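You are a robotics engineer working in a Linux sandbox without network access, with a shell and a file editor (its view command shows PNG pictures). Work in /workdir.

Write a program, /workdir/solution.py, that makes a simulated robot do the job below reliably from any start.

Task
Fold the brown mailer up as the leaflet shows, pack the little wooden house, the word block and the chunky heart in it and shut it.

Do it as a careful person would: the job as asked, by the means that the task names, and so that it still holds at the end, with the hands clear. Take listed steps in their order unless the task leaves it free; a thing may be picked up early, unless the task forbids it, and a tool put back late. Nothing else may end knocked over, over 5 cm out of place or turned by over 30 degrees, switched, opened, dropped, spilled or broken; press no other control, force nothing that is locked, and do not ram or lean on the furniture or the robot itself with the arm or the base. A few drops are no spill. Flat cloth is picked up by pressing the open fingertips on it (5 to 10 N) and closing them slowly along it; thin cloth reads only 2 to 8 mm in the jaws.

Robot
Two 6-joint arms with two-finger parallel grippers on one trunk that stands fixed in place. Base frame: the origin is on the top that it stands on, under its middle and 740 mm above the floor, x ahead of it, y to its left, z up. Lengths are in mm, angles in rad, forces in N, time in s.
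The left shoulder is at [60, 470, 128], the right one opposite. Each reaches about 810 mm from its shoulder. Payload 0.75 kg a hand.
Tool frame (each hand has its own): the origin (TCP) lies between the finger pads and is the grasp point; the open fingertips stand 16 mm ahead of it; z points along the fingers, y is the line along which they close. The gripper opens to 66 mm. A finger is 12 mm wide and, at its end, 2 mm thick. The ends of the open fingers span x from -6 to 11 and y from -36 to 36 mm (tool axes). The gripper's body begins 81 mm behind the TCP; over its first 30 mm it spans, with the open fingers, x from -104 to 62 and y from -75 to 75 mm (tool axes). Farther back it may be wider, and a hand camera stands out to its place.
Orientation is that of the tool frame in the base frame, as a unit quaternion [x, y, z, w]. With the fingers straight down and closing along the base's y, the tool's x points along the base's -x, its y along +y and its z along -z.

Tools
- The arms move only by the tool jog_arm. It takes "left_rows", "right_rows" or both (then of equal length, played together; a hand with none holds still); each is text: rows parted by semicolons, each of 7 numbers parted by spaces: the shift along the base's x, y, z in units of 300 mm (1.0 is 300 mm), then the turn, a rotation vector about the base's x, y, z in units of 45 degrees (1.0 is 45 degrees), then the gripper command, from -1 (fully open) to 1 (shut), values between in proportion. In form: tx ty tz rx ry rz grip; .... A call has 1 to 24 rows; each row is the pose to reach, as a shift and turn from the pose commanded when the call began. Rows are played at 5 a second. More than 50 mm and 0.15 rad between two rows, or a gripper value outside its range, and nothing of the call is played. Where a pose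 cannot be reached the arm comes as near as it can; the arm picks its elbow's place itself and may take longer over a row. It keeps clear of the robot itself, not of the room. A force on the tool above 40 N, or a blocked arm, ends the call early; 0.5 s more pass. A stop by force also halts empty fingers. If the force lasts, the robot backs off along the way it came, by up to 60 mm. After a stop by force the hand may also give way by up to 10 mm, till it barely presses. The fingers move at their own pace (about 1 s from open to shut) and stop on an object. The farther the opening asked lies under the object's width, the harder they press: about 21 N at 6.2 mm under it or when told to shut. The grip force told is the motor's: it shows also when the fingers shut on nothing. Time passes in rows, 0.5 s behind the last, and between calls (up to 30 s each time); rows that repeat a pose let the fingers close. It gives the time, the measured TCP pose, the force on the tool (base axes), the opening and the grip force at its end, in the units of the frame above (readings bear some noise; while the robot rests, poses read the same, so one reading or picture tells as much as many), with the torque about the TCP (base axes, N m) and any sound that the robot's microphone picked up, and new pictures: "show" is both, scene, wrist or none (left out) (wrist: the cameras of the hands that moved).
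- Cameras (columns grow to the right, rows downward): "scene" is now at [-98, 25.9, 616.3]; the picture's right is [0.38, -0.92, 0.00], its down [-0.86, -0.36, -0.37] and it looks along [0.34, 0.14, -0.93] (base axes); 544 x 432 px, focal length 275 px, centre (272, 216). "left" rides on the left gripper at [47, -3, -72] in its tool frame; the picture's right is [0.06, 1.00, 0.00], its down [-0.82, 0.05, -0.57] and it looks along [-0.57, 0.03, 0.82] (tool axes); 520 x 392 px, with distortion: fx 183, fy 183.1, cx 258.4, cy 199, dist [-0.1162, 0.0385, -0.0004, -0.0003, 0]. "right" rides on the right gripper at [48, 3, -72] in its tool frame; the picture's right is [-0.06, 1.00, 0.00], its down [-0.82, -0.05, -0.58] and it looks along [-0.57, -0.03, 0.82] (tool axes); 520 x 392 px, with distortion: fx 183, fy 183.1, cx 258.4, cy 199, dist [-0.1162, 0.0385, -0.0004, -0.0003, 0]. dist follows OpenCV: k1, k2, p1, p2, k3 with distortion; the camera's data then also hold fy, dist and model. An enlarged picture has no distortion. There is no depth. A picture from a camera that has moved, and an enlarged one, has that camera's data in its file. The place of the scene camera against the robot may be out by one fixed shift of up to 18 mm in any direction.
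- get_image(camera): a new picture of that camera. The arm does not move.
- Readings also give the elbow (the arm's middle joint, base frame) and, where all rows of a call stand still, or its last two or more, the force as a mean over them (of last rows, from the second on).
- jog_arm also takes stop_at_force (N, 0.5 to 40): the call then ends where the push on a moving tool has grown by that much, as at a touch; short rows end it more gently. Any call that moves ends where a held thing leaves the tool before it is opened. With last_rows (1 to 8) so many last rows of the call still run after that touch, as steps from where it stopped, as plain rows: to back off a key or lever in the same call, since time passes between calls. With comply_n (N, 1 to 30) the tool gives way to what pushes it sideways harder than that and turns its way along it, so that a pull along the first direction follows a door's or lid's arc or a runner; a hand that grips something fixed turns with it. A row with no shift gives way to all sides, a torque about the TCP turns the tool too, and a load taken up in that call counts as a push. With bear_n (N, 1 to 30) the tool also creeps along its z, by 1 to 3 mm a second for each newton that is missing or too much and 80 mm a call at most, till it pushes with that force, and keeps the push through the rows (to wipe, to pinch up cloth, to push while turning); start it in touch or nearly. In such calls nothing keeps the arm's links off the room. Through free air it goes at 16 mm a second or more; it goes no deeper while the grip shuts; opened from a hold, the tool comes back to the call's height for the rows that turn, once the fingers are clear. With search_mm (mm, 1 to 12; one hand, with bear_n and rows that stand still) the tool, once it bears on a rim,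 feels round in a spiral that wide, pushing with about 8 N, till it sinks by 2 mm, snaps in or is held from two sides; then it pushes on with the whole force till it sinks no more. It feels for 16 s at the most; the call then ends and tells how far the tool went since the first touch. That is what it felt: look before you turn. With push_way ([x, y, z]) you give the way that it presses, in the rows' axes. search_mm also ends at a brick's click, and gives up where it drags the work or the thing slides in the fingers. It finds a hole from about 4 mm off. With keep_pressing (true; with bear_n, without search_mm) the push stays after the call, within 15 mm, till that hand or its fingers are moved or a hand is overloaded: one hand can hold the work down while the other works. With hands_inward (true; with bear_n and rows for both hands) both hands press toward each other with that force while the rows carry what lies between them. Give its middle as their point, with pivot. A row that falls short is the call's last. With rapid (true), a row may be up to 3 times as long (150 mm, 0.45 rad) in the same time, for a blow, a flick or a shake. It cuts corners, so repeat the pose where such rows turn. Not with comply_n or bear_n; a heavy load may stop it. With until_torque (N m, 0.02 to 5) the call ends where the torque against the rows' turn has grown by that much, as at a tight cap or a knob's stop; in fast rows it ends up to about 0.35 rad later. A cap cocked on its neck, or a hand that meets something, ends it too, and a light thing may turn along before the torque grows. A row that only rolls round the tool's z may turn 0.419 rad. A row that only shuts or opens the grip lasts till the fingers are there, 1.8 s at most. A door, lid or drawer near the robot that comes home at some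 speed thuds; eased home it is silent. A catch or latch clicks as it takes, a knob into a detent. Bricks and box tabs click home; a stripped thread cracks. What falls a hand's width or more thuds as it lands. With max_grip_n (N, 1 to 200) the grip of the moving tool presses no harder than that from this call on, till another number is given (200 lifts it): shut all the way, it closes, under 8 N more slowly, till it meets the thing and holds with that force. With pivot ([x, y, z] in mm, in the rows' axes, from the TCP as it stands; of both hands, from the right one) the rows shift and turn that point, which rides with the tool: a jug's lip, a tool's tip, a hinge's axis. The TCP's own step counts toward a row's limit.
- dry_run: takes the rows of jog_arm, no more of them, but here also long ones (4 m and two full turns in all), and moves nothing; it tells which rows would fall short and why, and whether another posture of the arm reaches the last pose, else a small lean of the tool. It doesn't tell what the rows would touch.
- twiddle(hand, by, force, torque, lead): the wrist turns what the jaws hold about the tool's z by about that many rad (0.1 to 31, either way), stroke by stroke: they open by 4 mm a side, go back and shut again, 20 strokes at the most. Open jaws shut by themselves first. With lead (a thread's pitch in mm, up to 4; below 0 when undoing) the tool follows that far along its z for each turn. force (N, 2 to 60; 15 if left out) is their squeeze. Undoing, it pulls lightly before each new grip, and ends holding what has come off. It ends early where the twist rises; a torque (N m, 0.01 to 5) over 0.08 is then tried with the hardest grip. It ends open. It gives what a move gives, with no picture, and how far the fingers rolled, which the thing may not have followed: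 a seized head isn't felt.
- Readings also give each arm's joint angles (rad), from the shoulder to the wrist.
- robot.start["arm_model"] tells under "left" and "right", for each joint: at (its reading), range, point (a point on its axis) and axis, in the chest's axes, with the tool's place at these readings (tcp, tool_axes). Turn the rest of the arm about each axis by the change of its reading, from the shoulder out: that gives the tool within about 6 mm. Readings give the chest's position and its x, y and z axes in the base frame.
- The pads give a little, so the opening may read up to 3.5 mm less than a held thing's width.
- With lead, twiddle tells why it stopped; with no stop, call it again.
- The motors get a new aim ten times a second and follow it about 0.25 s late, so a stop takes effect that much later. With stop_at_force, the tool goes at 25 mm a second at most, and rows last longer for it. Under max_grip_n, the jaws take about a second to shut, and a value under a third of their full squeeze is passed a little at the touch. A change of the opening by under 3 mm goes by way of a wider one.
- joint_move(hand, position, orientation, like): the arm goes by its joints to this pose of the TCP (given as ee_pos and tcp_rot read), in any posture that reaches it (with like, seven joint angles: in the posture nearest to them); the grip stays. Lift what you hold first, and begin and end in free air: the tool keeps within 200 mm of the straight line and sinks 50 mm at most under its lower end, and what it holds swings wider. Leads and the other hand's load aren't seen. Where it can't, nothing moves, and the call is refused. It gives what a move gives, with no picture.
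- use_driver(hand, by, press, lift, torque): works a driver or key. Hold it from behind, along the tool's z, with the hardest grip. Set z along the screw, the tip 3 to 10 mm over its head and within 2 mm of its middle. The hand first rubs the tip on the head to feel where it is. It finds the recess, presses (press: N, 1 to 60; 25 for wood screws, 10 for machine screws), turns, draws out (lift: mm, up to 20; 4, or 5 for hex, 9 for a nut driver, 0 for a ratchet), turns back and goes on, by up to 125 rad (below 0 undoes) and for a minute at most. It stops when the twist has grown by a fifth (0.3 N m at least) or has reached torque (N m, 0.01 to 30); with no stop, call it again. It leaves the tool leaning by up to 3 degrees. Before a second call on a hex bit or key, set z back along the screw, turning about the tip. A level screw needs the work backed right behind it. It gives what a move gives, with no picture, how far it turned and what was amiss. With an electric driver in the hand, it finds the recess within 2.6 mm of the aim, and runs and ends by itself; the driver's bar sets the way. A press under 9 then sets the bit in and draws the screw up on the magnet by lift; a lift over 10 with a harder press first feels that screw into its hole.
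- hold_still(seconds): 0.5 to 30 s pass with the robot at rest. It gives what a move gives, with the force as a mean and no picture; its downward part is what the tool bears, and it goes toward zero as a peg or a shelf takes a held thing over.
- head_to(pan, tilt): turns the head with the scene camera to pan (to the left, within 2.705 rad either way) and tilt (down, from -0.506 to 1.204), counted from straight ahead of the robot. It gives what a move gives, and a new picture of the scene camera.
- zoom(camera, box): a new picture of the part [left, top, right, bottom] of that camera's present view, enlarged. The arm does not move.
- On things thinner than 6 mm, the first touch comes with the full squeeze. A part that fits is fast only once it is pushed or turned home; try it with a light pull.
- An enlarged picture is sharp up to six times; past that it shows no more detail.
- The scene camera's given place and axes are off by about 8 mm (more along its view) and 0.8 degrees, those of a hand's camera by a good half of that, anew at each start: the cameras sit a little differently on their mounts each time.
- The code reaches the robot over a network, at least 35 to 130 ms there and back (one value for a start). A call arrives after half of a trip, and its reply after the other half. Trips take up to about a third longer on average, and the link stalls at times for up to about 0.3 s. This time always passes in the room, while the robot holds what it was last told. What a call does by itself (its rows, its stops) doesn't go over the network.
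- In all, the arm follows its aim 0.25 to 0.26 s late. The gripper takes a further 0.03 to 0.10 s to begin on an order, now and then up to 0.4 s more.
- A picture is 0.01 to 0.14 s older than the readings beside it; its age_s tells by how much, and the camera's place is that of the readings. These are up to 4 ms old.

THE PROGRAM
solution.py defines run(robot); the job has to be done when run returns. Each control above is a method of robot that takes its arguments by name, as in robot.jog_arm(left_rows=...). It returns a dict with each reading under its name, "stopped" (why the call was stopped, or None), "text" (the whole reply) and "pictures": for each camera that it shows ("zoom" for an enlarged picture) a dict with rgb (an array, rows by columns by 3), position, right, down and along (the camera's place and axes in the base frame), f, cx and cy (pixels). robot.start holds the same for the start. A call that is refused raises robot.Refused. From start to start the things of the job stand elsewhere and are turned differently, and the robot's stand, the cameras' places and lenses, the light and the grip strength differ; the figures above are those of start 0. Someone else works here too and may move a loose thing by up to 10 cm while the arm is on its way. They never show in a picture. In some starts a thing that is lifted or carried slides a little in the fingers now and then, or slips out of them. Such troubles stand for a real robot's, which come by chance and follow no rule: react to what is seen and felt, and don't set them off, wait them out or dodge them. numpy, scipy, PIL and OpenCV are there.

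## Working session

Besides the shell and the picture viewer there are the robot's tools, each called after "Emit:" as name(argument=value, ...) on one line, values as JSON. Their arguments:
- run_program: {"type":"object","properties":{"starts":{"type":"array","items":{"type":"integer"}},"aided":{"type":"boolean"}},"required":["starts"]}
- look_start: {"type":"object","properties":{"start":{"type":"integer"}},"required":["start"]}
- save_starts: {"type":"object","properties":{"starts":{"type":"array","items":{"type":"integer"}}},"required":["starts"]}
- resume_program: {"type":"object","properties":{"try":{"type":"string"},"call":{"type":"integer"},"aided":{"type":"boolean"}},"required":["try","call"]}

Start 0 reads:
clock: 0.0
left_ee_pos: [406.5, 445.3, 243.4]
left_tcp_rot: [0.0, 1.0, 0.002, -0.005]
left_ft_force: [-0.4, 0.5, 0.3]
left_wrist_torque: [-0.01, 0.0, -0.04]
left_width: 66.2
left_grip_force: 0.2
left_joint angles: [0.072, -0.031, 0.0, 1.557, -0.002, 1.628, 0.07]
left_elbow: [111.7, 465.3, 429.1]
right_ee_pos: [395.9, -469.4, 204.3]
right_tcp_rot: [0.001, 1.0, 0.001, -0.005]
right_ft_force: [0.0, 0.1, 0.0]
right_wrist_torque: [-0.01, 0.0, 0.0]
right_width: 66.0
right_grip_force: 0.0
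right_joint angles: [0.002, -0.068, 0.0, 1.73, 0.002, 1.491, 0.002]
right_elbow: [99.4, -467.0, 430.6]
chest position: [0.1, 0.0, 127.8]
chest axes: [[1.0, 0.0, 0.0], [0.0, 1.0, 0.0], [0.0, 0.0, 1.0]]
head pan, tilt: [0.394, 1.19]
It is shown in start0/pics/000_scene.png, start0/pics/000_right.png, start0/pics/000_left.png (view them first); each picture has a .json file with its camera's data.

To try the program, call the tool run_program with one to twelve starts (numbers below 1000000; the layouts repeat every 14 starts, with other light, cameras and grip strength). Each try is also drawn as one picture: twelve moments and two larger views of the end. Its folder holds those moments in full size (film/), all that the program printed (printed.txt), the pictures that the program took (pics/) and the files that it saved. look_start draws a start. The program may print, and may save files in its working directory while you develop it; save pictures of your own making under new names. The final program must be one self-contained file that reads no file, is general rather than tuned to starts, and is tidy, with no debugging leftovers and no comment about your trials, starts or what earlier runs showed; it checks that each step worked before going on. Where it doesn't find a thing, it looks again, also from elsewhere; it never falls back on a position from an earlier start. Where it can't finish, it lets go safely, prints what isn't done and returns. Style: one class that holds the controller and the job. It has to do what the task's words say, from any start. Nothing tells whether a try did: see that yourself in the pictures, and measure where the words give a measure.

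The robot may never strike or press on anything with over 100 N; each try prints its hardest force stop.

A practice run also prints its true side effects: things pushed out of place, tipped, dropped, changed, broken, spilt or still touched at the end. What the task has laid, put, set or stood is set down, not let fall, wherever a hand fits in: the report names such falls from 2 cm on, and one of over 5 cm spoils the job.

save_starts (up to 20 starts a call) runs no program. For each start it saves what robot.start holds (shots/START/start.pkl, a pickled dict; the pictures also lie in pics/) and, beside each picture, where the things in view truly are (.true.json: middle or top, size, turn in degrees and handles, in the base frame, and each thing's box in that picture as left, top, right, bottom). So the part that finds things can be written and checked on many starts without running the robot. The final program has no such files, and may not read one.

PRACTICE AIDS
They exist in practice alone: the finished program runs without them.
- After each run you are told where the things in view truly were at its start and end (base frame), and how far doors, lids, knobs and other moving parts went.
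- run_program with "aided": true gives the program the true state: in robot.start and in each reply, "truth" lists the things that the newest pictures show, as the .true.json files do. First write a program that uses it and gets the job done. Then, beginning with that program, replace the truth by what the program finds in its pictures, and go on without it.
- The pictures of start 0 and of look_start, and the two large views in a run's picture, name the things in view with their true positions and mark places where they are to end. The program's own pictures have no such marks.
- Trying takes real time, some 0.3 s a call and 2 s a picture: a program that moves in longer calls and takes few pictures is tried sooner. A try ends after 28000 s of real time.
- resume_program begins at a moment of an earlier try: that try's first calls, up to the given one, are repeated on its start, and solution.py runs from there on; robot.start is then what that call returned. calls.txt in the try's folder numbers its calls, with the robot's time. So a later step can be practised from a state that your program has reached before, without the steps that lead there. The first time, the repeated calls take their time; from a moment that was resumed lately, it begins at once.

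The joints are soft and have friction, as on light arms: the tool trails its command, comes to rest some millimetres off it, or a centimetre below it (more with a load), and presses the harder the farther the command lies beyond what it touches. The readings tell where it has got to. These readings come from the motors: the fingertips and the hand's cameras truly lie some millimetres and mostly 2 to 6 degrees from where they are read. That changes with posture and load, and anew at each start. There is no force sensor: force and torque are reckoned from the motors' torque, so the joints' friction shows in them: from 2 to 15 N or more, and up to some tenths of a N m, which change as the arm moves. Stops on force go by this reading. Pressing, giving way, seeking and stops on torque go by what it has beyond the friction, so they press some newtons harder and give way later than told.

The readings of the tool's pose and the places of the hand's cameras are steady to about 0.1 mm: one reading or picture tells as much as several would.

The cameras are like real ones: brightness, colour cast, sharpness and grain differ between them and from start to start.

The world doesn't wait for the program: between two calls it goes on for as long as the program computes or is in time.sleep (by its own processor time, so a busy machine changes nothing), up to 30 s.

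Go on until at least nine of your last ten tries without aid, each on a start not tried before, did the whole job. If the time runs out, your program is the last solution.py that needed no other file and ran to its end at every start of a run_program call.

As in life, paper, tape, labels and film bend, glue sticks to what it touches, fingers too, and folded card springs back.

```bash
cd /workdir; ls -laR . | head -60; nproc; free -g; python3 -V
```

```text
.:
total 16
drwxr-xr-x  4 agent agent 4096 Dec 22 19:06 .
drwxr-xr-x 22 root  root  4096 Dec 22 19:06 ..
drwxr-xr-x  2 agent agent 4096 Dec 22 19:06 pics
drwxr-xr-x  3 agent agent 4096 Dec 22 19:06 start0

./pics:
total 8
drwxr-xr-x 2 agent agent 4096 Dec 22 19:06 .
drwxr-xr-x 4 agent agent 4096 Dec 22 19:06 ..

./start0:
total 12
drwxr-xr-x 3 agent agent 4096 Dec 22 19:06 .
drwxr-xr-x 4 agent agent 4096 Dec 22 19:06 ..
drwxr-xr-x 2 agent agent 4096 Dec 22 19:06 pics

./start0/pics:
total 792
drwxr-xr-x 2 agent agent   4096 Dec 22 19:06 .
drwxr-xr-x 3 agent agent   4096 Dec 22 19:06 ..
-rw-r--r-- 1 agent agent    275 Jan  1  1970 000_left.json
-rw-r--r-- 1 agent agent 216860 Jan  1  1970 000_left.png
-rw-r--r-- 1 agent agent    275 Jan  1  1970 000_right.json
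-rw-r--r-- 1 agent agent 230790 Jan  1  1970 000_right.png
-rw-r--r-- 1 agent agent    193 Jan  1  1970 000_scene.json
-rw-r--r-- 1 agent agent 338398 Jan  1  1970 000_scene.png
2
               total        used        free      shared  buff/cache   available
Mem:               3           0           3           0           0           3
Swap:              0           0           0
Python 3.13.15
```

View /workdir/start0/pics/000_scene.png

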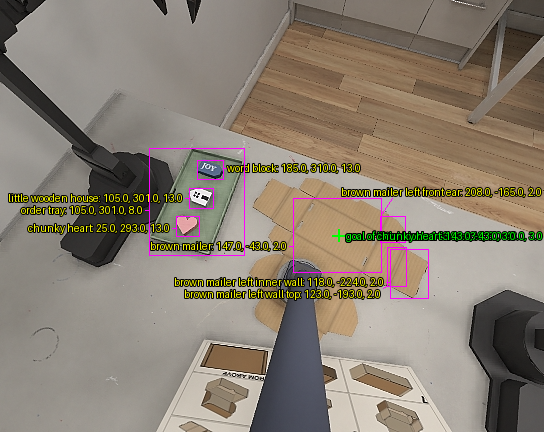

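View /workdir/start0/pics/000_right.png

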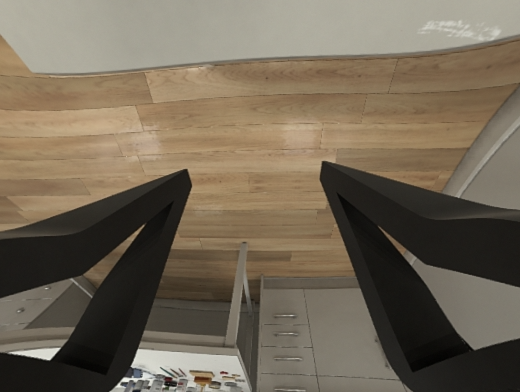

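View /workdir/start0/pics/000_left.png

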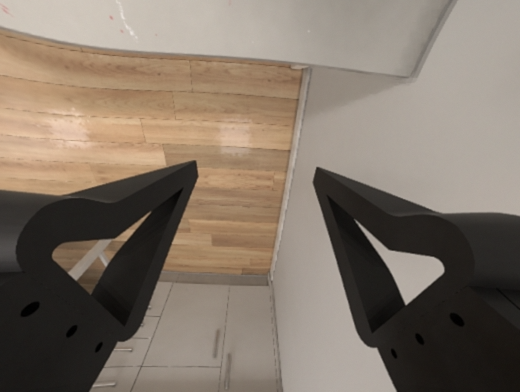

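Emit:
save_starts(starts=[0,1,2,3,4,5,6,7,8,9,10,11,12,13])

```text
shots/0: start.pkl, pics/000_scene.true.json, pics/000_right.true.json, pics/000_left.true.json
shots/1: start.pkl, pics/000_scene.true.json, pics/000_right.true.json, pics/000_left.true.json
shots/2: start.pkl, pics/000_scene.true.json, pics/000_right.true.json, pics/000_left.true.json
shots/3: start.pkl, pics/000_scene.true.json, pics/000_right.true.json, pics/000_left.true.json
shots/4: start.pkl, pics/000_scene.true.json, pics/000_right.true.json, pics/000_left.true.json
shots/5: start.pkl, pics/000_scene.true.json, pics/000_right.true.json, pics/000_left.true.json
shots/6: start.pkl, pics/000_scene.true.json, pics/000_right.true.json, pics/000_left.true.json
shots/7: start.pkl, pics/000_scene.true.json, pics/000_right.true.json, pics/000_left.true.json
shots/8: start.pkl, pics/000_scene.true.json, pics/000_right.true.json, pics/000_left.true.json
shots/9: start.pkl, pics/000_scene.true.json, pics/000_right.true.json, pics/000_left.true.json
shots/10: start.pkl, pics/000_scene.true.json, pics/000_right.true.json, pics/000_left.true.json
shots/11: start.pkl, pics/000_scene.true.json, pics/000_right.true.json, pics/000_left.true.json
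shots/12: start.pkl, pics/000_scene.true.json, pics/000_right.true.json, pics/000_left.true.json
shots/13: start.pkl, pics/000_scene.true.json, pics/000_right.true.json, pics/000_left.true.json
```

Emit:
look_start(start=1)

```text
clock: 0.0
left_ee_pos: [373.4, 366.0, 231.2]
left_tcp_rot: [0.001, 1.0, 0.001, -0.004]
left_ft_force: [-0.5, -0.2, 0.4]
left_wrist_torque: [-0.02, 0.02, 0.0]
left_width: 65.7
left_grip_force: 0.1
left_joint angles: [0.319, -0.091, 0.0, 1.667, 0.0, 1.576, 0.318]
left_elbow: [91.0, 460.5, 432.1]
right_ee_pos: [396.1, -470.0, 204.3]
right_tcp_rot: [-0.002, 1.0, -0.001, -0.005]
right_ft_force: [0.4, -0.6, -0.5]
right_wrist_torque: [-0.01, 0.03, -0.03]
right_width: 66.2
right_grip_force: 0.1
right_joint angles: [0.002, -0.066, 0.0, 1.728, -0.002, 1.492, -0.003]
right_elbow: [101.1, -471.2, 430.5]
chest position: [0.1, 0.1, 128.1]
chest axes: [[1.0, 0.0, 0.0], [0.0, 1.0, 0.0], [0.0, 0.0, 1.0]]
head pan, tilt: [0.367, 1.164]
pictures: runs/002_start1/pics/000_scene.png, runs/002_start1/pics/000_right.png, runs/002_start1/pics/000_left.png
```

```bash
cd /workdir; cat start0/pics/*.json; pip list 2>/dev/null
```

```text
{"position": [360.1, 441.9, 316.3], "right": [-0.0582, 0.9983, 0.0041], "down": [0.8234, 0.0457, 0.5657], "along": [0.5646, 0.0364, -0.8246], "f": 183.0, "cx": 258.4, "cy": 199.0, "fy": 183.1, "dist": [-0.1162, 0.0385, -0.0004, -0.0003, 0], "model": "radial", "age_s": 0.038}{"position": [349.0, -466.5, 276.3], "right": [0.0627, 0.9981, 0.0018], "down": [0.823, -0.0527, 0.5656], "along": [0.5646, -0.034, -0.8247], "f": 183.0, "cx": 258.4, "cy": 199.0, "fy": 183.1, "dist": [-0.1162, 0.0385, -0.0004, -0.0003, 0], "model": "radial", "age_s": 0.044}{"position": [-98.0, 25.9, 616.3], "right": [0.3847, -0.923, 0.0], "down": [-0.8571, -0.3572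, -0.3711], "along": [0.3425, 0.1427, -0.9286], "f": 275.3, "cx": 272.0, "cy": 216.0, "age_s": 0.022}
```

```bash
cd /workdir; cat shots/0/pics/000_scene.true.json; echo; cat shots/0/pics/000_left.true.json; python3 -c "
import pickle
d=pickle.load(open('shots/0/start.pkl','rb'))
for k,v in d.items():
    if k=='pictures':
        for c,p in v.items(): print(c,{a:(b if a!='rgb' else b.shape) for a,b in p.items()})
    else: print(k,v)
"; python3 -c "import cv2,scipy,numpy;print(cv2.__version__,scipy.__version__,numpy.__version__)"; python3 -c "import matplotlib"; python3 -c "import mujoco"
```

```text
{"time_s": 0.0, "things": [{"name": "brown mailer", "centre": [147.0, -43.0, 2.0], "size": [181.0, 105.0, 3.0], "yaw": 81.0, "tilt": 0, "foot_top_z": [0.0, 3.0], "box": [293, 198, 381, 272]}, {"name": "little wooden house", "centre": [105.0, 301.0, 13.0], "size": [38.0, 56.0, 16.0], "yaw": 0.0, "tilt": 0, "foot_top_z": [5.0, 21.0], "box": [189, 188, 213, 208]}, {"name": "brown mailer inside", "top": [143.0, -43.0, 3.0], "size": [137.0, 78.0], "yaw": 81.0}, {"name": "word block", "centre": [185.0, 310.0, 13.0], "size": [60.0, 34.0, 16.0], "yaw": -89.0, "tilt": 0, "foot_top_z": [5.0, 21.0], "box": [197, 160, 223, 179]}, {"name": "chunky heart", "centre": [25.0, 293.0, 13.0], "size": [50.0, 45.0, 16.0], "yaw": -76.0, "tilt": 0, "foot_top_z": [5.0, 21.0], "box": [176, 216, 199, 236]}, {"name": "order tray", "centre": [105.0, 301.0, 8.0], "size": [150.0, 260.0, 16.0], "yaw": -84.0, "tilt": 0, "foot_top_z": [0.0, 16.0], "box": [149, 148, 244, 255]}, {"name": "brown mailer left front ear", "centre": [208.0, -165.0, 2.0], "handles": [[202.0, -182.0, 2.0]], "moves": "turns", "axis": [-0.99, 0.16, 0.0], "pivot": [214.0, -143.0, 2.0], "now": -0.0, "shut_open": [90.0, 0.0], "box": [380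, 216, 405, 242]}, {"name": "brown mailer left inner wall", "centre": [118.0, -224.0, 2.0], "handles": [[115.0, -244.0, 2.0]], "moves": "turns", "axis": [-0.99, 0.16, 0.0], "pivot": [123.0, -196.0, 2.0], "now": 0.0, "shut_open": [90.0, 0.0], "box": [390, 249, 428, 298]}, {"name": "brown mailer left wall top", "centre": [123.0, -193.0, 2.0], "moves": "turns", "axis": [-0.99, 0.16, 0.0], "pivot": [124.0, -189.0, 2.0], "now": 0.0, "shut_open": [90.0, 0.0], "box": [387, 247, 406, 286]}]}
{"time_s": 0.0, "things": [{"name": "brown mailer", "centre": [147.0, -43.0, 2.0], "size": [181.0, 105.0, 3.0], "yaw": 81.0, "tilt": 0, "foot_top_z": [0.0, 3.0]}, {"name": "little wooden house", "centre": [105.0, 301.0, 13.0], "size": [38.0, 56.0, 16.0], "yaw": 0.0, "tilt": 0, "foot_top_z": [5.0, 21.0]}, {"name": "brown mailer inside", "top": [143.0, -43.0, 3.0], "size": [137.0, 78.0], "yaw": 81.0}, {"name": "word block", "centre": [185.0, 310.0, 13.0], "size": [60.0, 34.0, 16.0], "yaw": -89.0, "tilt": 0, "foot_top_z": [5.0, 21.0]}, {"name": "chunky heart", "centre": [25.0, 293.0, 13.0], "size": [50.0, 45.0, 16.0], "yaw": -76.0, "tilt": 0, "foot_top_z": [5.0, 21.0]}, {"name": "order tray", "centre": [105.0, 301.0, 8.0], "size": [150.0, 260.0, 16.0], "yaw": -84.0, "tilt": 0, "foot_top_z": [0.0, 16.0]}, {"name": "brown mailer left front ear", "centre": [208.0, -165.0, 2.0], "handles": [[202.0, -182.0, 2.0]], "moves": "turns", "axis": [-0.99, 0.16, 0.0], "pivot": [214.0, -143.0, 2.0], "now": -0.0, "shut_open": [90.0, 0.0]}, {"name": "brown mailer left inner wall", "centre": [118.0, -224.0, 2.0], "handles": [[115.0, -244.0, 2.0]], "moves": "turns", "axis": [-0.99, 0.16, 0.0], "pivot": [123.0, -196.0, 2.0], "now": 0.0, "shut_open": [90.0, 0.0]}, {"name": "brown mailer left wall top", "centre": [123.0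, -193.0, 2.0], "moves": "turns", "axis": [-0.99, 0.16, 0.0], "pivot": [124.0, -189.0, 2.0], "now": 0.0, "shut_open": [90.0, 0.0]}]}stopped None
text clock: 0.0
left_ee_pos: [406.5, 445.3, 243.4]
left_tcp_rot: [0.0, 1.0, 0.002, -0.005]
left_ft_force: [-0.4, 0.5, 0.3]
left_wrist_torque: [-0.01, 0.0, -0.04]
left_width: 66.2
left_grip_force: 0.2
left_joint angles: [0.072, -0.031, 0.0, 1.557, -0.002, 1.628, 0.07]
left_elbow: [111.7, 465.3, 429.1]
right_ee_pos: [395.9, -469.4, 204.3]
right_tcp_rot: [0.001, 1.0, 0.001, -0.005]
right_ft_force: [0.0, 0.1, 0.0]
right_wrist_torque: [-0.01, 0.0, 0.0]
right_width: 66.0
right_grip_force: 0.0
right_joint angles: [0.002, -0.068, 0.0, 1.73, 0.002, 1.491, 0.002]
right_elbow: [99.4, -467.0, 430.6]
chest position: [0.1, 0.0, 127.8]
chest axes: [[1.0, 0.0, 0.0], [0.0, 1.0, 0.0], [0.0, 0.0, 1.0]]
head pan, tilt: [0.394, 1.19]
clock 0.0
left_ee_pos [406.5, 445.3, 243.4]
left_tcp_rot [0.0, 1.0, 0.002, -0.005]
left_ft_force [-0.4, 0.5, 0.3]
left_wrist_torque [-0.01, 0.0, -0.04]
left_width 66.2
left_grip_force 0.2
left_joint angles [0.072, -0.031, 0.0, 1.557, -0.002, 1.628, 0.07]
left_elbow [111.7, 465.3, 429.1]
right_ee_pos [395.9, -469.4, 204.3]
right_tcp_rot [0.001, 1.0, 0.001, -0.005]
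right_ft_force [0.0, 0.1, 0.0]
right_wrist_torque [-0.01, 0.0, 0.0]
right_width 66.0
right_grip_force 0.0
right_joint angles [0.002, -0.068, 0.0, 1.73, 0.002, 1.491, 0.002]
right_elbow [99.4, -467.0, 430.6]
chest position [0.1, 0.0, 127.8]
chest axes [[1.0, 0.0, 0.0], [0.0, 1.0, 0.0], [0.0, 0.0, 1.0]]
head pan, tilt [0.394, 1.19]
scene {'position': array([-98. ,  25.9, 616.3]), 'right': array([ 0.3847, -0.923 ,  0.    ]), 'down': array([-0.8571, -0.3572, -0.3711]), 'along': array([ 0.3425,  0.1427, -0.9286]), 'f': 275.3, 'cx': 272.0, 'cy': 216.0, 'age_s': 0.022, 'rgb': (432, 544, 3)}
right {'position': array([ 349. , -466.5,  276.3]), 'right': array([0.0627, 0.9981, 0.0018]), 'down': array([ 0.823 , -0.0527,  0.5656]), 'along': array([ 0.5646, -0.034 , -0.8247]), 'f': 183.0, 'cx': 258.4, 'cy': 199.0, 'fy': 183.1, 'dist': array([-0.1162,  0.0385, -0.0004, -0.0003,  0.    ]), 'model': 'radial', 'age_s': 0.044, 'rgb': (392, 520, 3)}
left {'position': array([360.1, 441.9, 316.3]), 'right': array([-0.0582,  0.9983,  0.0041]), 'down': array([0.8234, 0.0457, 0.5657]), 'along': array([ 0.5646,  0.0364, -0.8246]), 'f': 183.0, 'cx': 258.4, 'cy': 199.0, 'fy': 183.1, 'dist': array([-0.1162,  0.0385, -0.0004, -0.0003,  0.    ]), 'model': 'radial', 'age_s': 0.038, 'rgb': (392, 520, 3)}
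arm_model {'left': {'at': [0.07243, -0.03159, 0.0, 1.55718, -0.00192, 1.62752, 0.07051], 'range': [[-3.05433, 3.05433], [-1.81514, 1.22173], [0.0, 0.0], [0.03491, 3.10669], [-3.05433, 3.05433], [-1.8326, 2.19911], [-3.05433, 3.05433]], 'point': [[60.0, 470.0, -48.0], [60.0, 470.0, 0.0], [60.0, 470.0, 0.0], [109.9, 466.4, 301.8], [309.2, 451.9, 310.8], [408.8, 444.7, 315.3], [407.6, 445.0, 210.6]], 'axis': [[0.0, 0.0, -1.0], [0.0723, 0.9974, 0.0], [0.0, 0.0, 0.0], [0.0723, 0.9974, 0.0], [-0.9964, 0.0722, -0.0452], [0.0722, 0.9974, 0.0018], [0.0114, -0.0027, 0.9999]], 'slides': [False, False, False, False, False, False, False], 'tcp': [406.6, 445.3, 115.6], 'tool_axes': [[-0.9999, 0.0009, 0.0106], [0.0009, 1.0, 0.0027], [-0.0106, 0.0027, -0.9999]]}, 'right': {'at': [0.00105, -0.06754, 0.0, 1.7298, 0.00175, 1.49051, 0.00227], 'range': [[-3.05433, 3.05433], [-1.81514, 1.22173], [0.0, 0.0], [0.03491, 3.10669], [-3.05433, 3.05433], [-1.8326, 2.19911], [-3.05433, 3.05433]], 'point': [[60.0, -470.0, -48.0], [60.0, -470.0, 0.0], [60.0, -470.0, 0.0], [99.2, -470.0, 303.4], [298.3, -469.8, 285.1], [397.9, -469.7, 276.0], [396.7, -469.5, 171.3]], 'axis': [[0.0, 0.0, 1.0], [-0.001, 1.0, 0.0], [0.0, 0.0, 0.0], [-0.001, 1.0, 0.0], [0.9958, 0.001, -0.0913], [-0.0008, 1.0, 0.0017], [-0.0112, 0.0017, -0.9999]], 'slides': [False, False, False, False, False, False, False], 'tcp': [395.8, -469.3, 76.3], 'tool_axes': [[-0.9999, 0.0022, 0.0104], [0.0022, 1.0, 0.0017], [-0.0104, 0.0017, -0.9999]]}}
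4.12.0 1.16.1 2.3.5Traceback (most recent call last):
  File "<string>", line 1, in <module>
    import matplotlib
ModuleNotFoundError: No module named 'matplotlib'
```

```bash
cd /workdir; mkdir -p v; python3 -c "
from PIL import Image
ims=[Image.open(f'shots/{i}/pics/000_scene.png') for i in range(14)]
for n,(a,b) in enumerate([(0,6),(6,12),(12,14)]):
    W=Image.new('RGB',(544*3,432*2))
    for j,im in enumerate(ims[a:b]): W.paste(im,(544*(j%3),432*(j//3)))
    W.save(f'v/all{n}.png')
"
```

```text
(no output)
```

View /workdir/v/all0.png

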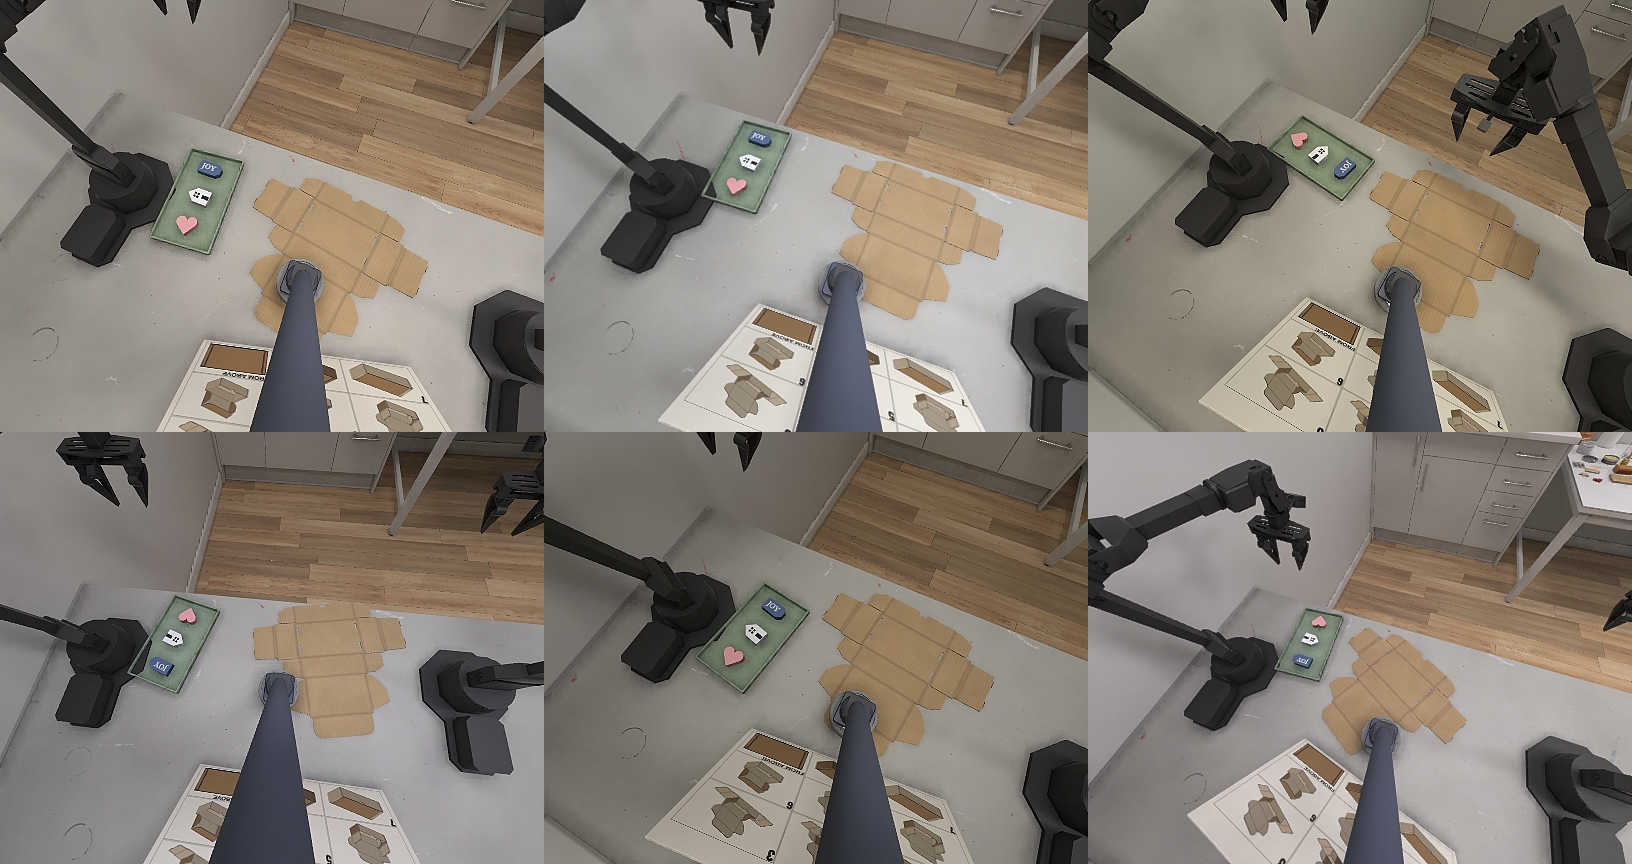

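View /workdir/v/all1.png

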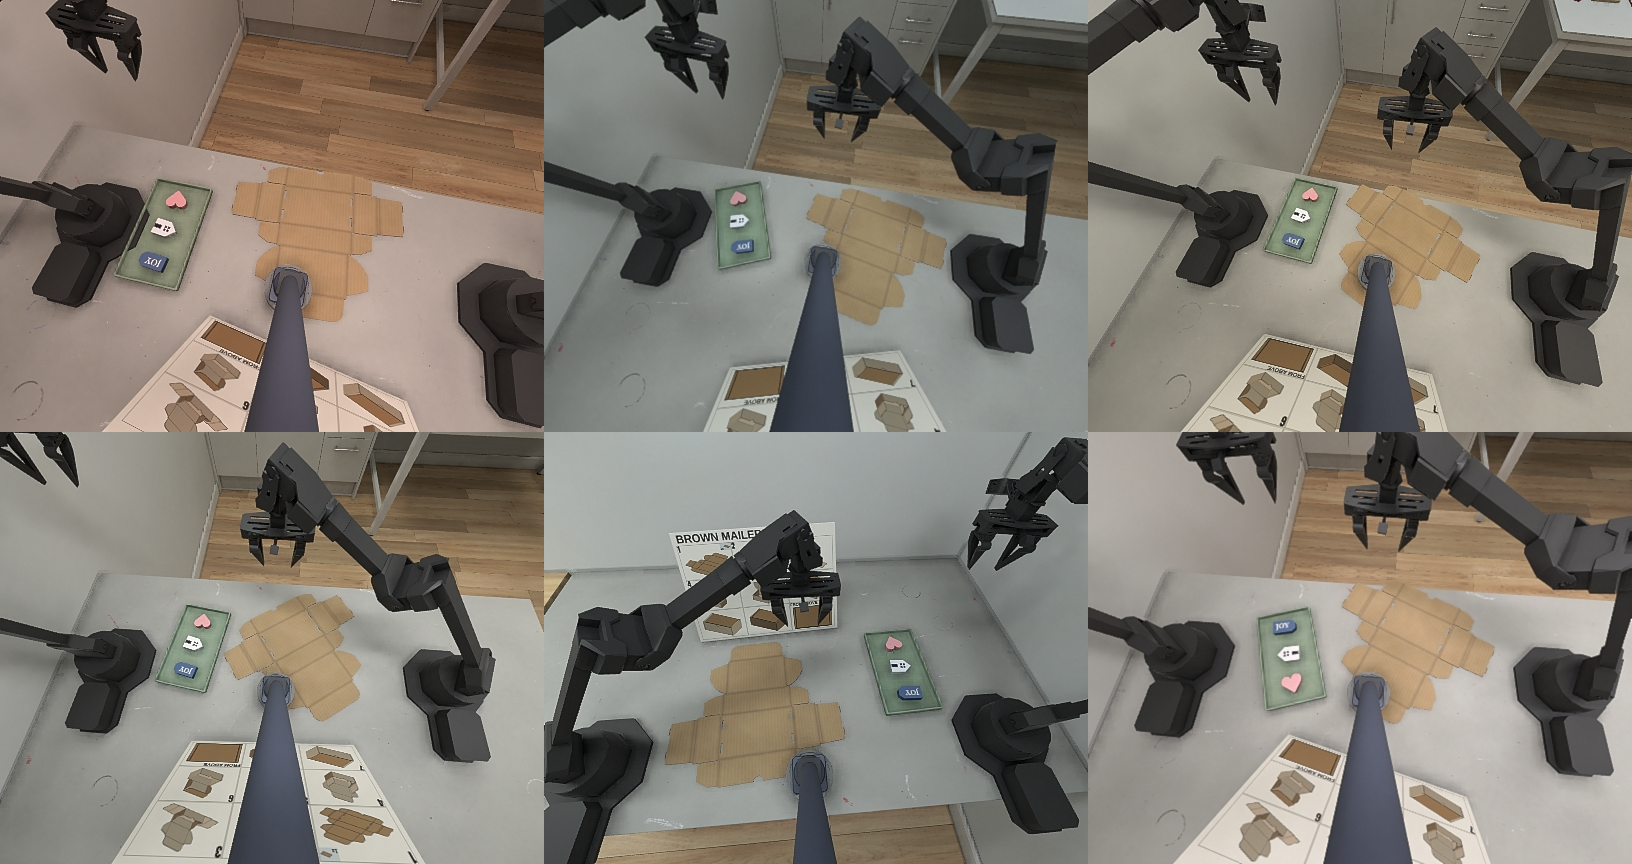

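```bash
cd /workdir; python3 -c "
import json,pickle
for i in range(14):
    t=json.load(open(f'shots/{i}/pics/000_scene.true.json'))['things']
    d=pickle.load(open(f'shots/{i}/start.pkl','rb'))
    print(i, d['pictures']['scene']['position'], d['left_ee_pos'], d['right_ee_pos'], d['head pan, tilt'])
    for x in t: print('    ',x['name'],x.get('centre',x.get('top')),x.get('size'),x.get('yaw'),x.get('pivot',''))
"
```

```text
0 [-98.   25.9 616.3] [406.5, 445.3, 243.4] [395.9, -469.4, 204.3] [0.394, 1.19]
     brown mailer [147.0, -43.0, 2.0] [181.0, 105.0, 3.0] 81.0 
     little wooden house [105.0, 301.0, 13.0] [38.0, 56.0, 16.0] 0.0 
     brown mailer inside [143.0, -43.0, 3.0] [137.0, 78.0] 81.0 
     word block [185.0, 310.0, 13.0] [60.0, 34.0, 16.0] -89.0 
     chunky heart [25.0, 293.0, 13.0] [50.0, 45.0, 16.0] -76.0 
     order tray [105.0, 301.0, 8.0] [150.0, 260.0, 16.0] -84.0 
     brown mailer left front ear [208.0, -165.0, 2.0] None None [214.0, -143.0, 2.0]
     brown mailer left inner wall [118.0, -224.0, 2.0] None None [123.0, -196.0, 2.0]
     brown mailer left wall top [123.0, -193.0, 2.0] None None [124.0, -189.0, 2.0]
1 [-94.8  25.  618.1] [373.4, 366.0, 231.2] [396.1, -470.0, 204.3] [0.367, 1.164]
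     brown mailer [250.0, -113.0, 2.0] [181.0, 105.0, 3.0] 86.0 
     little wooden house [217.0, 333.0, 13.0] [38.0, 56.0, 16.0] -3.0 
     brown mailer inside [246.0, -112.0, 3.0] [137.0, 78.0] 86.0 
     word block [297.0, 337.0, 13.0] [60.0, 34.0, 16.0] -92.0 
     chunky heart [136.0, 329.0, 13.0] [50.0, 45.0, 16.0] -79.0 
     order tray [217.0, 333.0, 8.0] [150.0, 260.0, 16.0] -87.0 
     brown mailer left inner wall [237.0, -295.0, 2.0] None None [239.0, -267.0, 2.0]
     brown mailer left front ear [321.0, -228.0, 2.0] None None [325.0, -206.0, 2.0]
     brown mailer left wall top [239.0, -264.0, 2.0] None None [239.0, -260.0, 2.0]
     brown mailer left outer wall [241.0, -232.0, 2.0] None None [243.0, -203.0, 2.0]
     brown mailer right inner wall [262.0, 69.0, 2.0] None None [260.0, 41.0, 2.0]
     brown mailer left back ear [162.0, -217.0, 2.0] None None [162.0, -194.0, 2.0]
     brown mailer front wall [330.0, -118.0, 2.0] None None [302.0, -116.0, 2.0]
     brown mailer right wall top [260.0, 38.0, 2.0] None None [260.0, 35.0, 2.0]
     brown mailer right front ear [337.0, -8.0, 2.0] None None [337.0, -31.0, 2.0]
     brown mailer right outer wall [258.0, 6.0, 2.0] None None [256.0, -22.0, 2.0]
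2 [-101.9   33.6  616.2] [329.7, 427.0, 274.5] [289.7, 13.2, 206.1] [0.524, 1.19]
     brown mailer [222.0, -42.0, 2.0] [181.0, 105.0, 3.0] 91.0 
     little wooden house [217.0, 343.0, 13.0] [38.0, 56.0, 16.0] -102.0 
     brown mailer inside [218.0, -42.0, 3.0] [137.0, 78.0] 91.0 
     word block [209.0, 264.0, 13.0] [60.0, 34.0, 16.0] 169.0 
     chunky heart [225.0, 424.0, 13.0] [50.0, 45.0, 16.0] -178.0 
     brown mailer front wall [303.0, -41.0, 2.0] None None [275.0, -41.0, 2.0]
     brown mailer right front ear [300.0, 70.0, 2.0] None None [303.0, 47.0, 2.0]
     brown mailer right outer wall [221.0, 78.0, 2.0] None None [221.0, 49.0, 2.0]
     brown mailer right wall top [220.0, 110.0, 2.0] None None [220.0, 106.0, 2.0]
     brown mailer right inner wall [220.0, 141.0, 2.0] None None [220.0, 113.0, 2.0]
     brown mailer left front ear [303.0, -151.0, 2.0] None None [305.0, -128.0, 2.0]
     brown mailer back wall [141.0, -43.0, 2.0] None None [170.0, -42.0, 2.0]
     brown mailer right back ear [141.0, 68.0, 2.0] None None [139.0, 45.0, 2.0]
     brown mailer left outer wall [224.0, -161.0, 2.0] None None [223.0, -133.0, 2.0]
     brown mailer left wall top [224.0, -193.0, 2.0] None None [224.0, -190.0, 2.0]
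     brown mailer left back ear [144.0, -153.0, 2.0] None None [142.0, -130.0, 2.0]
3 [-94.1   6.6 615.6] [349.9, 372.0, 247.1] [396.0, -469.8, 204.7] [0.099, 1.201]
     brown mailer [168.0, -125.0, 2.0] [181.0, 105.0, 3.0] 101.0 
     little wooden house [112.0, 300.0, 13.0] [38.0, 56.0, 16.0] 159.0 
     brown mailer inside [164.0, -125.0, 3.0] [137.0, 78.0] 101.0 
     word block [35.0, 320.0, 13.0] [60.0, 34.0, 16.0] 70.0 
     chunky heart [190.0, 280.0, 13.0] [50.0, 45.0, 16.0] 83.0 
     brown mailer left inner wall [202.0, -304.0, 2.0] None None [196.0, -276.0, 2.0]
     brown mailer left wall top [196.0, -273.0, 2.0] None None [195.0, -270.0, 2.0]
     order tray [112.0, 300.0, 8.0] [150.0, 260.0, 16.0] 75.0 
     brown mailer left front ear [266.0, -218.0, 2.0] None None [264.0, -195.0, 2.0]
     brown mailer left outer wall [190.0, -242.0, 2.0] None None [184.0, -214.0, 2.0]
     brown mailer left back ear [110.0, -248.0, 2.0] None None [104.0, -226.0, 2.0]
     brown mailer front wall [247.0, -110.0, 2.0] None None [219.0, -115.0, 2.0]
4 [-100.2   29.9  616.1] [260.6, 385.4, 303.1] [396.0, -469.9, 204.9] [0.463, 1.194]
     brown mailer [210.0, -47.0, 2.0] [181.0, 105.0, 3.0] 83.0 
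     little wooden house [73.0, 295.0, 13.0] [38.0, 56.0, 16.0] -14.0 
     brown mailer inside [206.0, -47.0, 3.0] [137.0, 78.0] 83.0 
     word block [153.0, 283.0, 13.0] [60.0, 34.0, 16.0] -103.0 
     chunky heart [-7.0, 306.0, 13.0] [50.0, 45.0, 16.0] -90.0 
     order tray [73.0, 295.0, 8.0] [150.0, 260.0, 16.0] -98.0 
     brown mailer left inner wall [189.0, -228.0, 2.0] None None [192.0, -201.0, 2.0]
     brown mailer left front ear [276.0, -166.0, 2.0] None None [281.0, -144.0, 2.0]
     brown mailer left wall top [192.0, -197.0, 2.0] None None [193.0, -194.0, 2.0]
     brown mailer right inner wall [232.0, 134.0, 2.0] None None [229.0, 106.0, 2.0]
     brown mailer left outer wall [196.0, -166.0, 2.0] None None [200.0, -137.0, 2.0]
     brown mailer right wall top [228.0, 103.0, 2.0] None None [228.0, 100.0, 2.0]
     brown mailer right outer wall [224.0, 72.0, 2.0] None None [221.0, 43.0, 2.0]
5 [-84.7  26.6 625.9] [317.5, 380.3, 233.5] [395.9, -470.1, 204.6] [0.34, 1.059]
     brown mailer [194.0, -11.0, 2.0] [181.0, 105.0, 3.0] 60.0 
     little wooden house [215.0, 310.0, 13.0] [38.0, 56.0, 16.0] 179.0 
     brown mailer inside [190.0, -9.0, 3.0] [137.0, 78.0] 60.0 
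     word block [135.0, 303.0, 13.0] [60.0, 34.0, 16.0] 90.0 
     chunky heart [296.0, 317.0, 13.0] [50.0, 45.0, 16.0] 103.0 
     order tray [215.0, 310.0, 8.0] [150.0, 260.0, 16.0] 95.0 
     brown mailer right inner wall [286.0, 146.0, 2.0] None None [272.0, 122.0, 2.0]
     brown mailer right wall top [270.0, 119.0, 2.0] None None [268.0, 116.0, 2.0]
     brown mailer right back ear [181.0, 124.0, 2.0] None None [167.0, 105.0, 2.0]
     brown mailer right outer wall [254.0, 92.0, 2.0] None None [240.0, 67.0, 2.0]
     brown mailer right lid wing [105.0, 156.0, 2.0] None None [97.0, 137.0, 2.0]
     brown mailer right front ear [318.0, 44.0, 2.0] None None [308.0, 23.0, 2.0]
     brown mailer left front ear [207.0, -147.0, 2.0] None None [221.0, -128.0, 2.0]
6 [-91.   15.9 618.8] [318.1, 424.2, 236.7] [395.9, -470.0, 204.2] [0.227, 1.154]
     brown mailer [215.0, -33.0, 2.0] [181.0, 105.0, 3.0] 95.0 
     little wooden house [74.0, 311.0, 13.0] [38.0, 56.0, 16.0] 174.0 
     brown mailer inside [211.0, -33.0, 3.0] [137.0, 78.0] 95.0 
     word block [-6.0, 311.0, 13.0] [60.0, 34.0, 16.0] 85.0 
     chunky heart [154.0, 312.0, 13.0] [50.0, 45.0, 16.0] 98.0 
     order tray [74.0, 311.0, 8.0] [150.0, 260.0, 16.0] 90.0 
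     brown mailer left inner wall [230.0, -215.0, 2.0] None None [228.0, -187.0, 2.0]
     brown mailer right inner wall [200.0, 149.0, 2.0] None None [203.0, 122.0, 2.0]
     brown mailer left wall top [228.0, -183.0, 2.0] None None [227.0, -180.0, 2.0]
     brown mailer left front ear [304.0, -136.0, 2.0] None None [304.0, -113.0, 2.0]
     brown mailer right wall top [203.0, 118.0, 2.0] None None [203.0, 115.0, 2.0]
     brown mailer left outer wall [225.0, -152.0, 2.0] None None [223.0, -123.0, 2.0]
     brown mailer right front ear [286.0, 84.0, 2.0] None None [290.0, 61.0, 2.0]
     brown mailer right outer wall [206.0, 87.0, 2.0] None None [208.0, 58.0, 2.0]
7 [-94.7  11.6 615.7] [318.2, 329.1, 260.2] [289.3, 4.2, 205.6] [0.176, 1.199]
     brown mailer [132.0, -144.0, 2.0] [181.0, 105.0, 3.0] 78.0 
     little wooden house [83.0, 265.0, 13.0] [38.0, 56.0, 16.0] -164.0 
     brown mailer inside [128.0, -143.0, 3.0] [137.0, 78.0] 78.0 
     word block [8.0, 236.0, 13.0] [60.0, 34.0, 16.0] 107.0 
     chunky heart [158.0, 296.0, 13.0] [50.0, 45.0, 16.0] 120.0 
     brown mailer right front ear [233.0, -52.0, 2.0] None None [230.0, -75.0, 2.0]
     brown mailer right inner wall [170.0, 35.0, 2.0] None None [164.0, 7.0, 2.0]
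     brown mailer right wall top [164.0, 4.0, 2.0] None None [163.0, 1.0, 2.0]
     brown mailer right outer wall [157.0, -27.0, 2.0] None None [151.0, -55.0, 2.0]
     brown mailer front wall [211.0, -160.0, 2.0] None None [184.0, -155.0, 2.0]
     brown mailer right back ear [77.0, -19.0, 2.0] None None [71.0, -41.0, 2.0]
     brown mailer back wall [53.0, -127.0, 2.0] None None [81.0, -133.0, 2.0]
     order tray [83.0, 265.0, 8.0] [150.0, 260.0, 16.0] 112.0 
     brown mailer left front ear [187.0, -268.0, 2.0] None None [194.0, -246.0, 2.0]
     brown mailer left outer wall [108.0, -261.0, 2.0] None None [114.0, -233.0, 2.0]
     brown mailer lid [-25.0, -110.0, 2.0] None None [25.0, -121.0, 2.0]
8 [-89.5  16.3 619.8] [301.5, 354.7, 271.8] [289.9, 3.0, 205.0] [0.227, 1.14]
     brown mailer [158.0, -74.0, 2.0] [181.0, 105.0, 3.0] 67.0 
     little wooden house [119.0, 256.0, 13.0] [38.0, 56.0, 16.0] 173.0 
     brown mailer inside [154.0, -73.0, 3.0] [137.0, 78.0] 67.0 
     word block [39.0, 258.0, 13.0] [60.0, 34.0, 16.0] 84.0 
     chunky heart [200.0, 254.0, 13.0] [50.0, 45.0, 16.0] 97.0 
     brown mailer right front ear [274.0, -3.0, 2.0] None None [267.0, -25.0, 2.0]
     brown mailer right outer wall [204.0, 36.0, 2.0] None None [193.0, 9.0, 2.0]
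     brown mailer right wall top [216.0, 65.0, 2.0] None None [215.0, 62.0, 2.0]
     brown mailer front wall [233.0, -105.0, 2.0] None None [206.0, -95.0, 2.0]
     brown mailer right inner wall [228.0, 94.0, 2.0] None None [217.0, 68.0, 2.0]
     brown mailer right back ear [127.0, 58.0, 2.0] None None [116.0, 38.0, 2.0]
     brown mailer back wall [83.0, -43.0, 2.0] None None [110.0, -54.0, 2.0]
     brown mailer left front ear [189.0, -207.0, 2.0] None None [200.0, -187.0, 2.0]
     brown mailer left outer wall [112.0, -185.0, 2.0] None None [123.0, -158.0, 2.0]
     brown mailer right lid wing [48.0, 80.0, 2.0] None None [42.0, 60.0, 2.0]
     order tray [119.0, 256.0, 8.0] [150.0, 260.0, 16.0] 89.0 
9 [-93.9   4.3 615.6] [351.3, 474.2, 331.0] [289.1, 14.1, 204.4] [0.066, 1.201]
     brown mailer [185.0, -36.0, 2.0] [181.0, 105.0, 3.0] 124.0 
     little wooden house [125.0, 251.0, 13.0] [38.0, 56.0, 16.0] 166.0 
     brown mailer inside [182.0, -39.0, 3.0] [137.0, 78.0] 124.0 
     word block [46.0, 263.0, 13.0] [60.0, 34.0, 16.0] 77.0 
     chunky heart [205.0, 240.0, 13.0] [50.0, 45.0, 16.0] 90.0 
     brown mailer front wall [252.0, 9.0, 2.0] None None [229.0, -7.0, 2.0]
     brown mailer left front ear [313.0, -83.0, 2.0] None None [302.0, -63.0, 2.0]
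     brown mailer right front ear [190.0, 100.0, 2.0] None None [204.0, 82.0, 2.0]
     brown mailer left outer wall [252.0, -136.0, 2.0] None None [236.0, -112.0, 2.0]
     brown mailer right outer wall [119.0, 63.0, 2.0] None None [135.0, 39.0, 2.0]
     brown mailer left wall top [270.0, -162.0, 2.0] None None [268.0, -159.0, 2.0]
     brown mailer back wall [118.0, -82.0, 2.0] None None [142.0, -66.0, 2.0]
     brown mailer right wall top [101.0, 89.0, 2.0] None None [103.0, 86.0, 2.0]
     brown mailer left inner wall [288.0, -188.0, 2.0] None None [272.0, -165.0, 2.0]
     brown mailer left back ear [181.0, -172.0, 2.0] None None [167.0, -155.0, 2.0]
     brown mailer right inner wall [83.0, 115.0, 2.0] None None [99.0, 92.0, 2.0]
10 [-74.8  -5.9 631.3] [289.9, -6.7, 205.4] [369.7, -422.7, 275.1] [-0.068, 0.995]
     brown mailer [109.0, 121.0, 2.0] [181.0, 105.0, 3.0] -86.0 
     little wooden house [258.0, -273.0, 13.0] [38.0, 56.0, 16.0] 176.0 
     brown mailer inside [113.0, 122.0, 3.0] [137.0, 78.0] -86.0 
     word block [178.0, -276.0, 13.0] [60.0, 34.0, 16.0] 87.0 
     chunky heart [338.0, -269.0, 13.0] [50.0, 45.0, 16.0] 100.0 
     brown mailer right lid wing [276.0, 32.0, 2.0] None None [273.0, 52.0, 2.0]
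     brown mailer right back ear [196.0, 16.0, 2.0] None None [197.0, 40.0, 2.0]
     brown mailer lid [269.0, 132.0, 2.0] None None [219.0, 129.0, 2.0]
     brown mailer tuck flap [345.0, 137.0, 2.0] None None [320.0, 135.0, 2.0]
     mailer leaflet [497.0, 102.0, 133.0] [420.0, 193.0, 265.0] -86.0 
     brown mailer back wall [190.0, 127.0, 2.0] None None [162.0, 125.0, 2.0]
     brown mailer right wall top [119.0, -30.0, 2.0] None None [119.0, -26.0, 2.0]
     brown mailer right outer wall [117.0, 2.0, 2.0] None None [115.0, 31.0, 2.0]
     brown mailer right inner wall [121.0, -61.0, 2.0] None None [119.0, -33.0, 2.0]
     brown mailer left lid wing [263.0, 232.0, 2.0] None None [263.0, 211.0, 2.0]
     brown mailer right front ear [37.0, 6.0, 2.0] None None [33.0, 29.0, 2.0]
11 [-95.5   5.5 614.7] [330.6, 256.8, 271.6] [289.7, -7.7, 205.3] [0.084, 1.215]
     brown mailer [200.0, -116.0, 2.0] [181.0, 105.0, 3.0] 66.0 
     little wooden house [86.0, 214.0, 13.0] [38.0, 56.0, 16.0] 12.0 
     brown mailer inside [196.0, -115.0, 3.0] [137.0, 78.0] 66.0 
     word block [162.0, 239.0, 13.0] [60.0, 34.0, 16.0] -77.0 
     chunky heart [9.0, 188.0, 13.0] [50.0, 45.0, 16.0] -64.0 
     brown mailer right wall top [262.0, 21.0, 2.0] None None [261.0, 18.0, 2.0]
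     brown mailer right outer wall [249.0, -8.0, 2.0] None None [237.0, -34.0, 2.0]
     brown mailer right front ear [318.0, -49.0, 2.0] None None [310.0, -71.0, 2.0]
     brown mailer right inner wall [275.0, 50.0, 2.0] None None [264.0, 24.0, 2.0]
     brown mailer right back ear [173.0, 17.0, 2.0] None None [162.0, -3.0, 2.0]
     brown mailer front wall [273.0, -150.0, 2.0] None None [248.0, -138.0, 2.0]
     brown mailer back wall [126.0, -83.0, 2.0] None None [152.0, -95.0, 2.0]
     brown mailer right lid wing [95.0, 41.0, 2.0] None None [88.0, 22.0, 2.0]
     brown mailer lid [54.0, -50.0, 2.0] None None [100.0, -71.0, 2.0]
     brown mailer left front ear [227.0, -250.0, 2.0] None None [238.0, -230.0, 2.0]
     brown mailer left outer wall [150.0, -225.0, 2.0] None None [162.0, -199.0, 2.0]
12 [-95.9  16.6 615.6] [366.1, 451.5, 273.8] [395.9, -469.8, 204.4] [0.255, 1.201]
     brown mailer [171.0, -74.0, 2.0] [181.0, 105.0, 3.0] 107.0 
     little wooden house [74.0, 235.0, 13.0] [38.0, 56.0, 16.0] -173.0 
     brown mailer inside [167.0, -75.0, 3.0] [137.0, 78.0] 107.0 
     word block [-4.0, 217.0, 13.0] [60.0, 34.0, 16.0] 98.0 
     chunky heart [153.0, 253.0, 13.0] [50.0, 45.0, 16.0] 111.0 
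     brown mailer left inner wall [224.0, -249.0, 2.0] None None [216.0, -222.0, 2.0]
     brown mailer left wall top [215.0, -219.0, 2.0] None None [214.0, -216.0, 2.0]
     brown mailer left front ear [279.0, -157.0, 2.0] None None [275.0, -134.0, 2.0]
     brown mailer left outer wall [206.0, -189.0, 2.0] None None [197.0, -161.0, 2.0]
     brown mailer left back ear [127.0, -203.0, 2.0] None None [118.0, -182.0, 2.0]
13 [-88.5  23.1 622. ] [376.3, 436.0, 251.4] [290.2, -0.7, 205.4] [0.312, 1.108]
     brown mailer [145.0, -62.0, 2.0] [181.0, 105.0, 3.0] 108.0 
     little wooden house [99.0, 255.0, 13.0] [38.0, 56.0, 16.0] 143.0 
     brown mailer inside [141.0, -63.0, 3.0] [137.0, 78.0] 108.0 
     word block [30.0, 297.0, 13.0] [60.0, 34.0, 16.0] 54.0 
     chunky heart [168.0, 213.0, 13.0] [50.0, 45.0, 16.0] 67.0 
     brown mailer front wall [222.0, -36.0, 2.0] None None [195.0, -45.0, 2.0]
     brown mailer right front ear [186.0, 68.0, 2.0] None None [195.0, 47.0, 2.0]
     brown mailer left front ear [255.0, -141.0, 2.0] None None [250.0, -119.0, 2.0]
     brown mailer right outer wall [107.0, 52.0, 2.0] None None [116.0, 25.0, 2.0]
     brown mailer right wall top [97.0, 82.0, 2.0] None None [99.0, 79.0, 2.0]
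     brown mailer left outer wall [183.0, -175.0, 2.0] None None [174.0, -148.0, 2.0]
     brown mailer right inner wall [88.0, 112.0, 2.0] None None [96.0, 85.0, 2.0]
     brown mailer left wall top [193.0, -205.0, 2.0] None None [191.0, -202.0, 2.0]
     brown mailer back wall [68.0, -87.0, 2.0] None None [95.0, -78.0, 2.0]
     brown mailer left inner wall [202.0, -235.0, 2.0] None None [194.0, -208.0, 2.0]
     brown mailer right back ear [35.0, 18.0, 2.0] None None [40.0, -4.0, 2.0]
```

```bash
cd /workdir; cat > solution.py <<'EOF'
import numpy as np
from PIL import Image
def run(robot):
    rows=";".join(f"{-0.0*i} {0.15*i} {0.03*i} 0 0 0 -1" for i in range(1,10))
    r=robot.jog_arm(left_rows=rows)
    print(r['text'])
    r=robot.head_to(pan=0.17,tilt=0.7)
    print(r['text'])
    print({k:v for k,v in r.items() if k not in('pictures','text')})
    for box in ([172,130,372,290],[180,130,280,210],[260,130,360,210],[180,200,280,280],[260,200,360,280]):
        z=robot.zoom(camera='scene',box=box)
        print(z['text'], z['pictures']['zoom']['rgb'].shape)
    r=robot.head_to(pan=0.5,tilt=1.2)
    z=robot.zoom(camera='scene',box=[150,120,400,330])
EOF
```

```text
(no output)
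```

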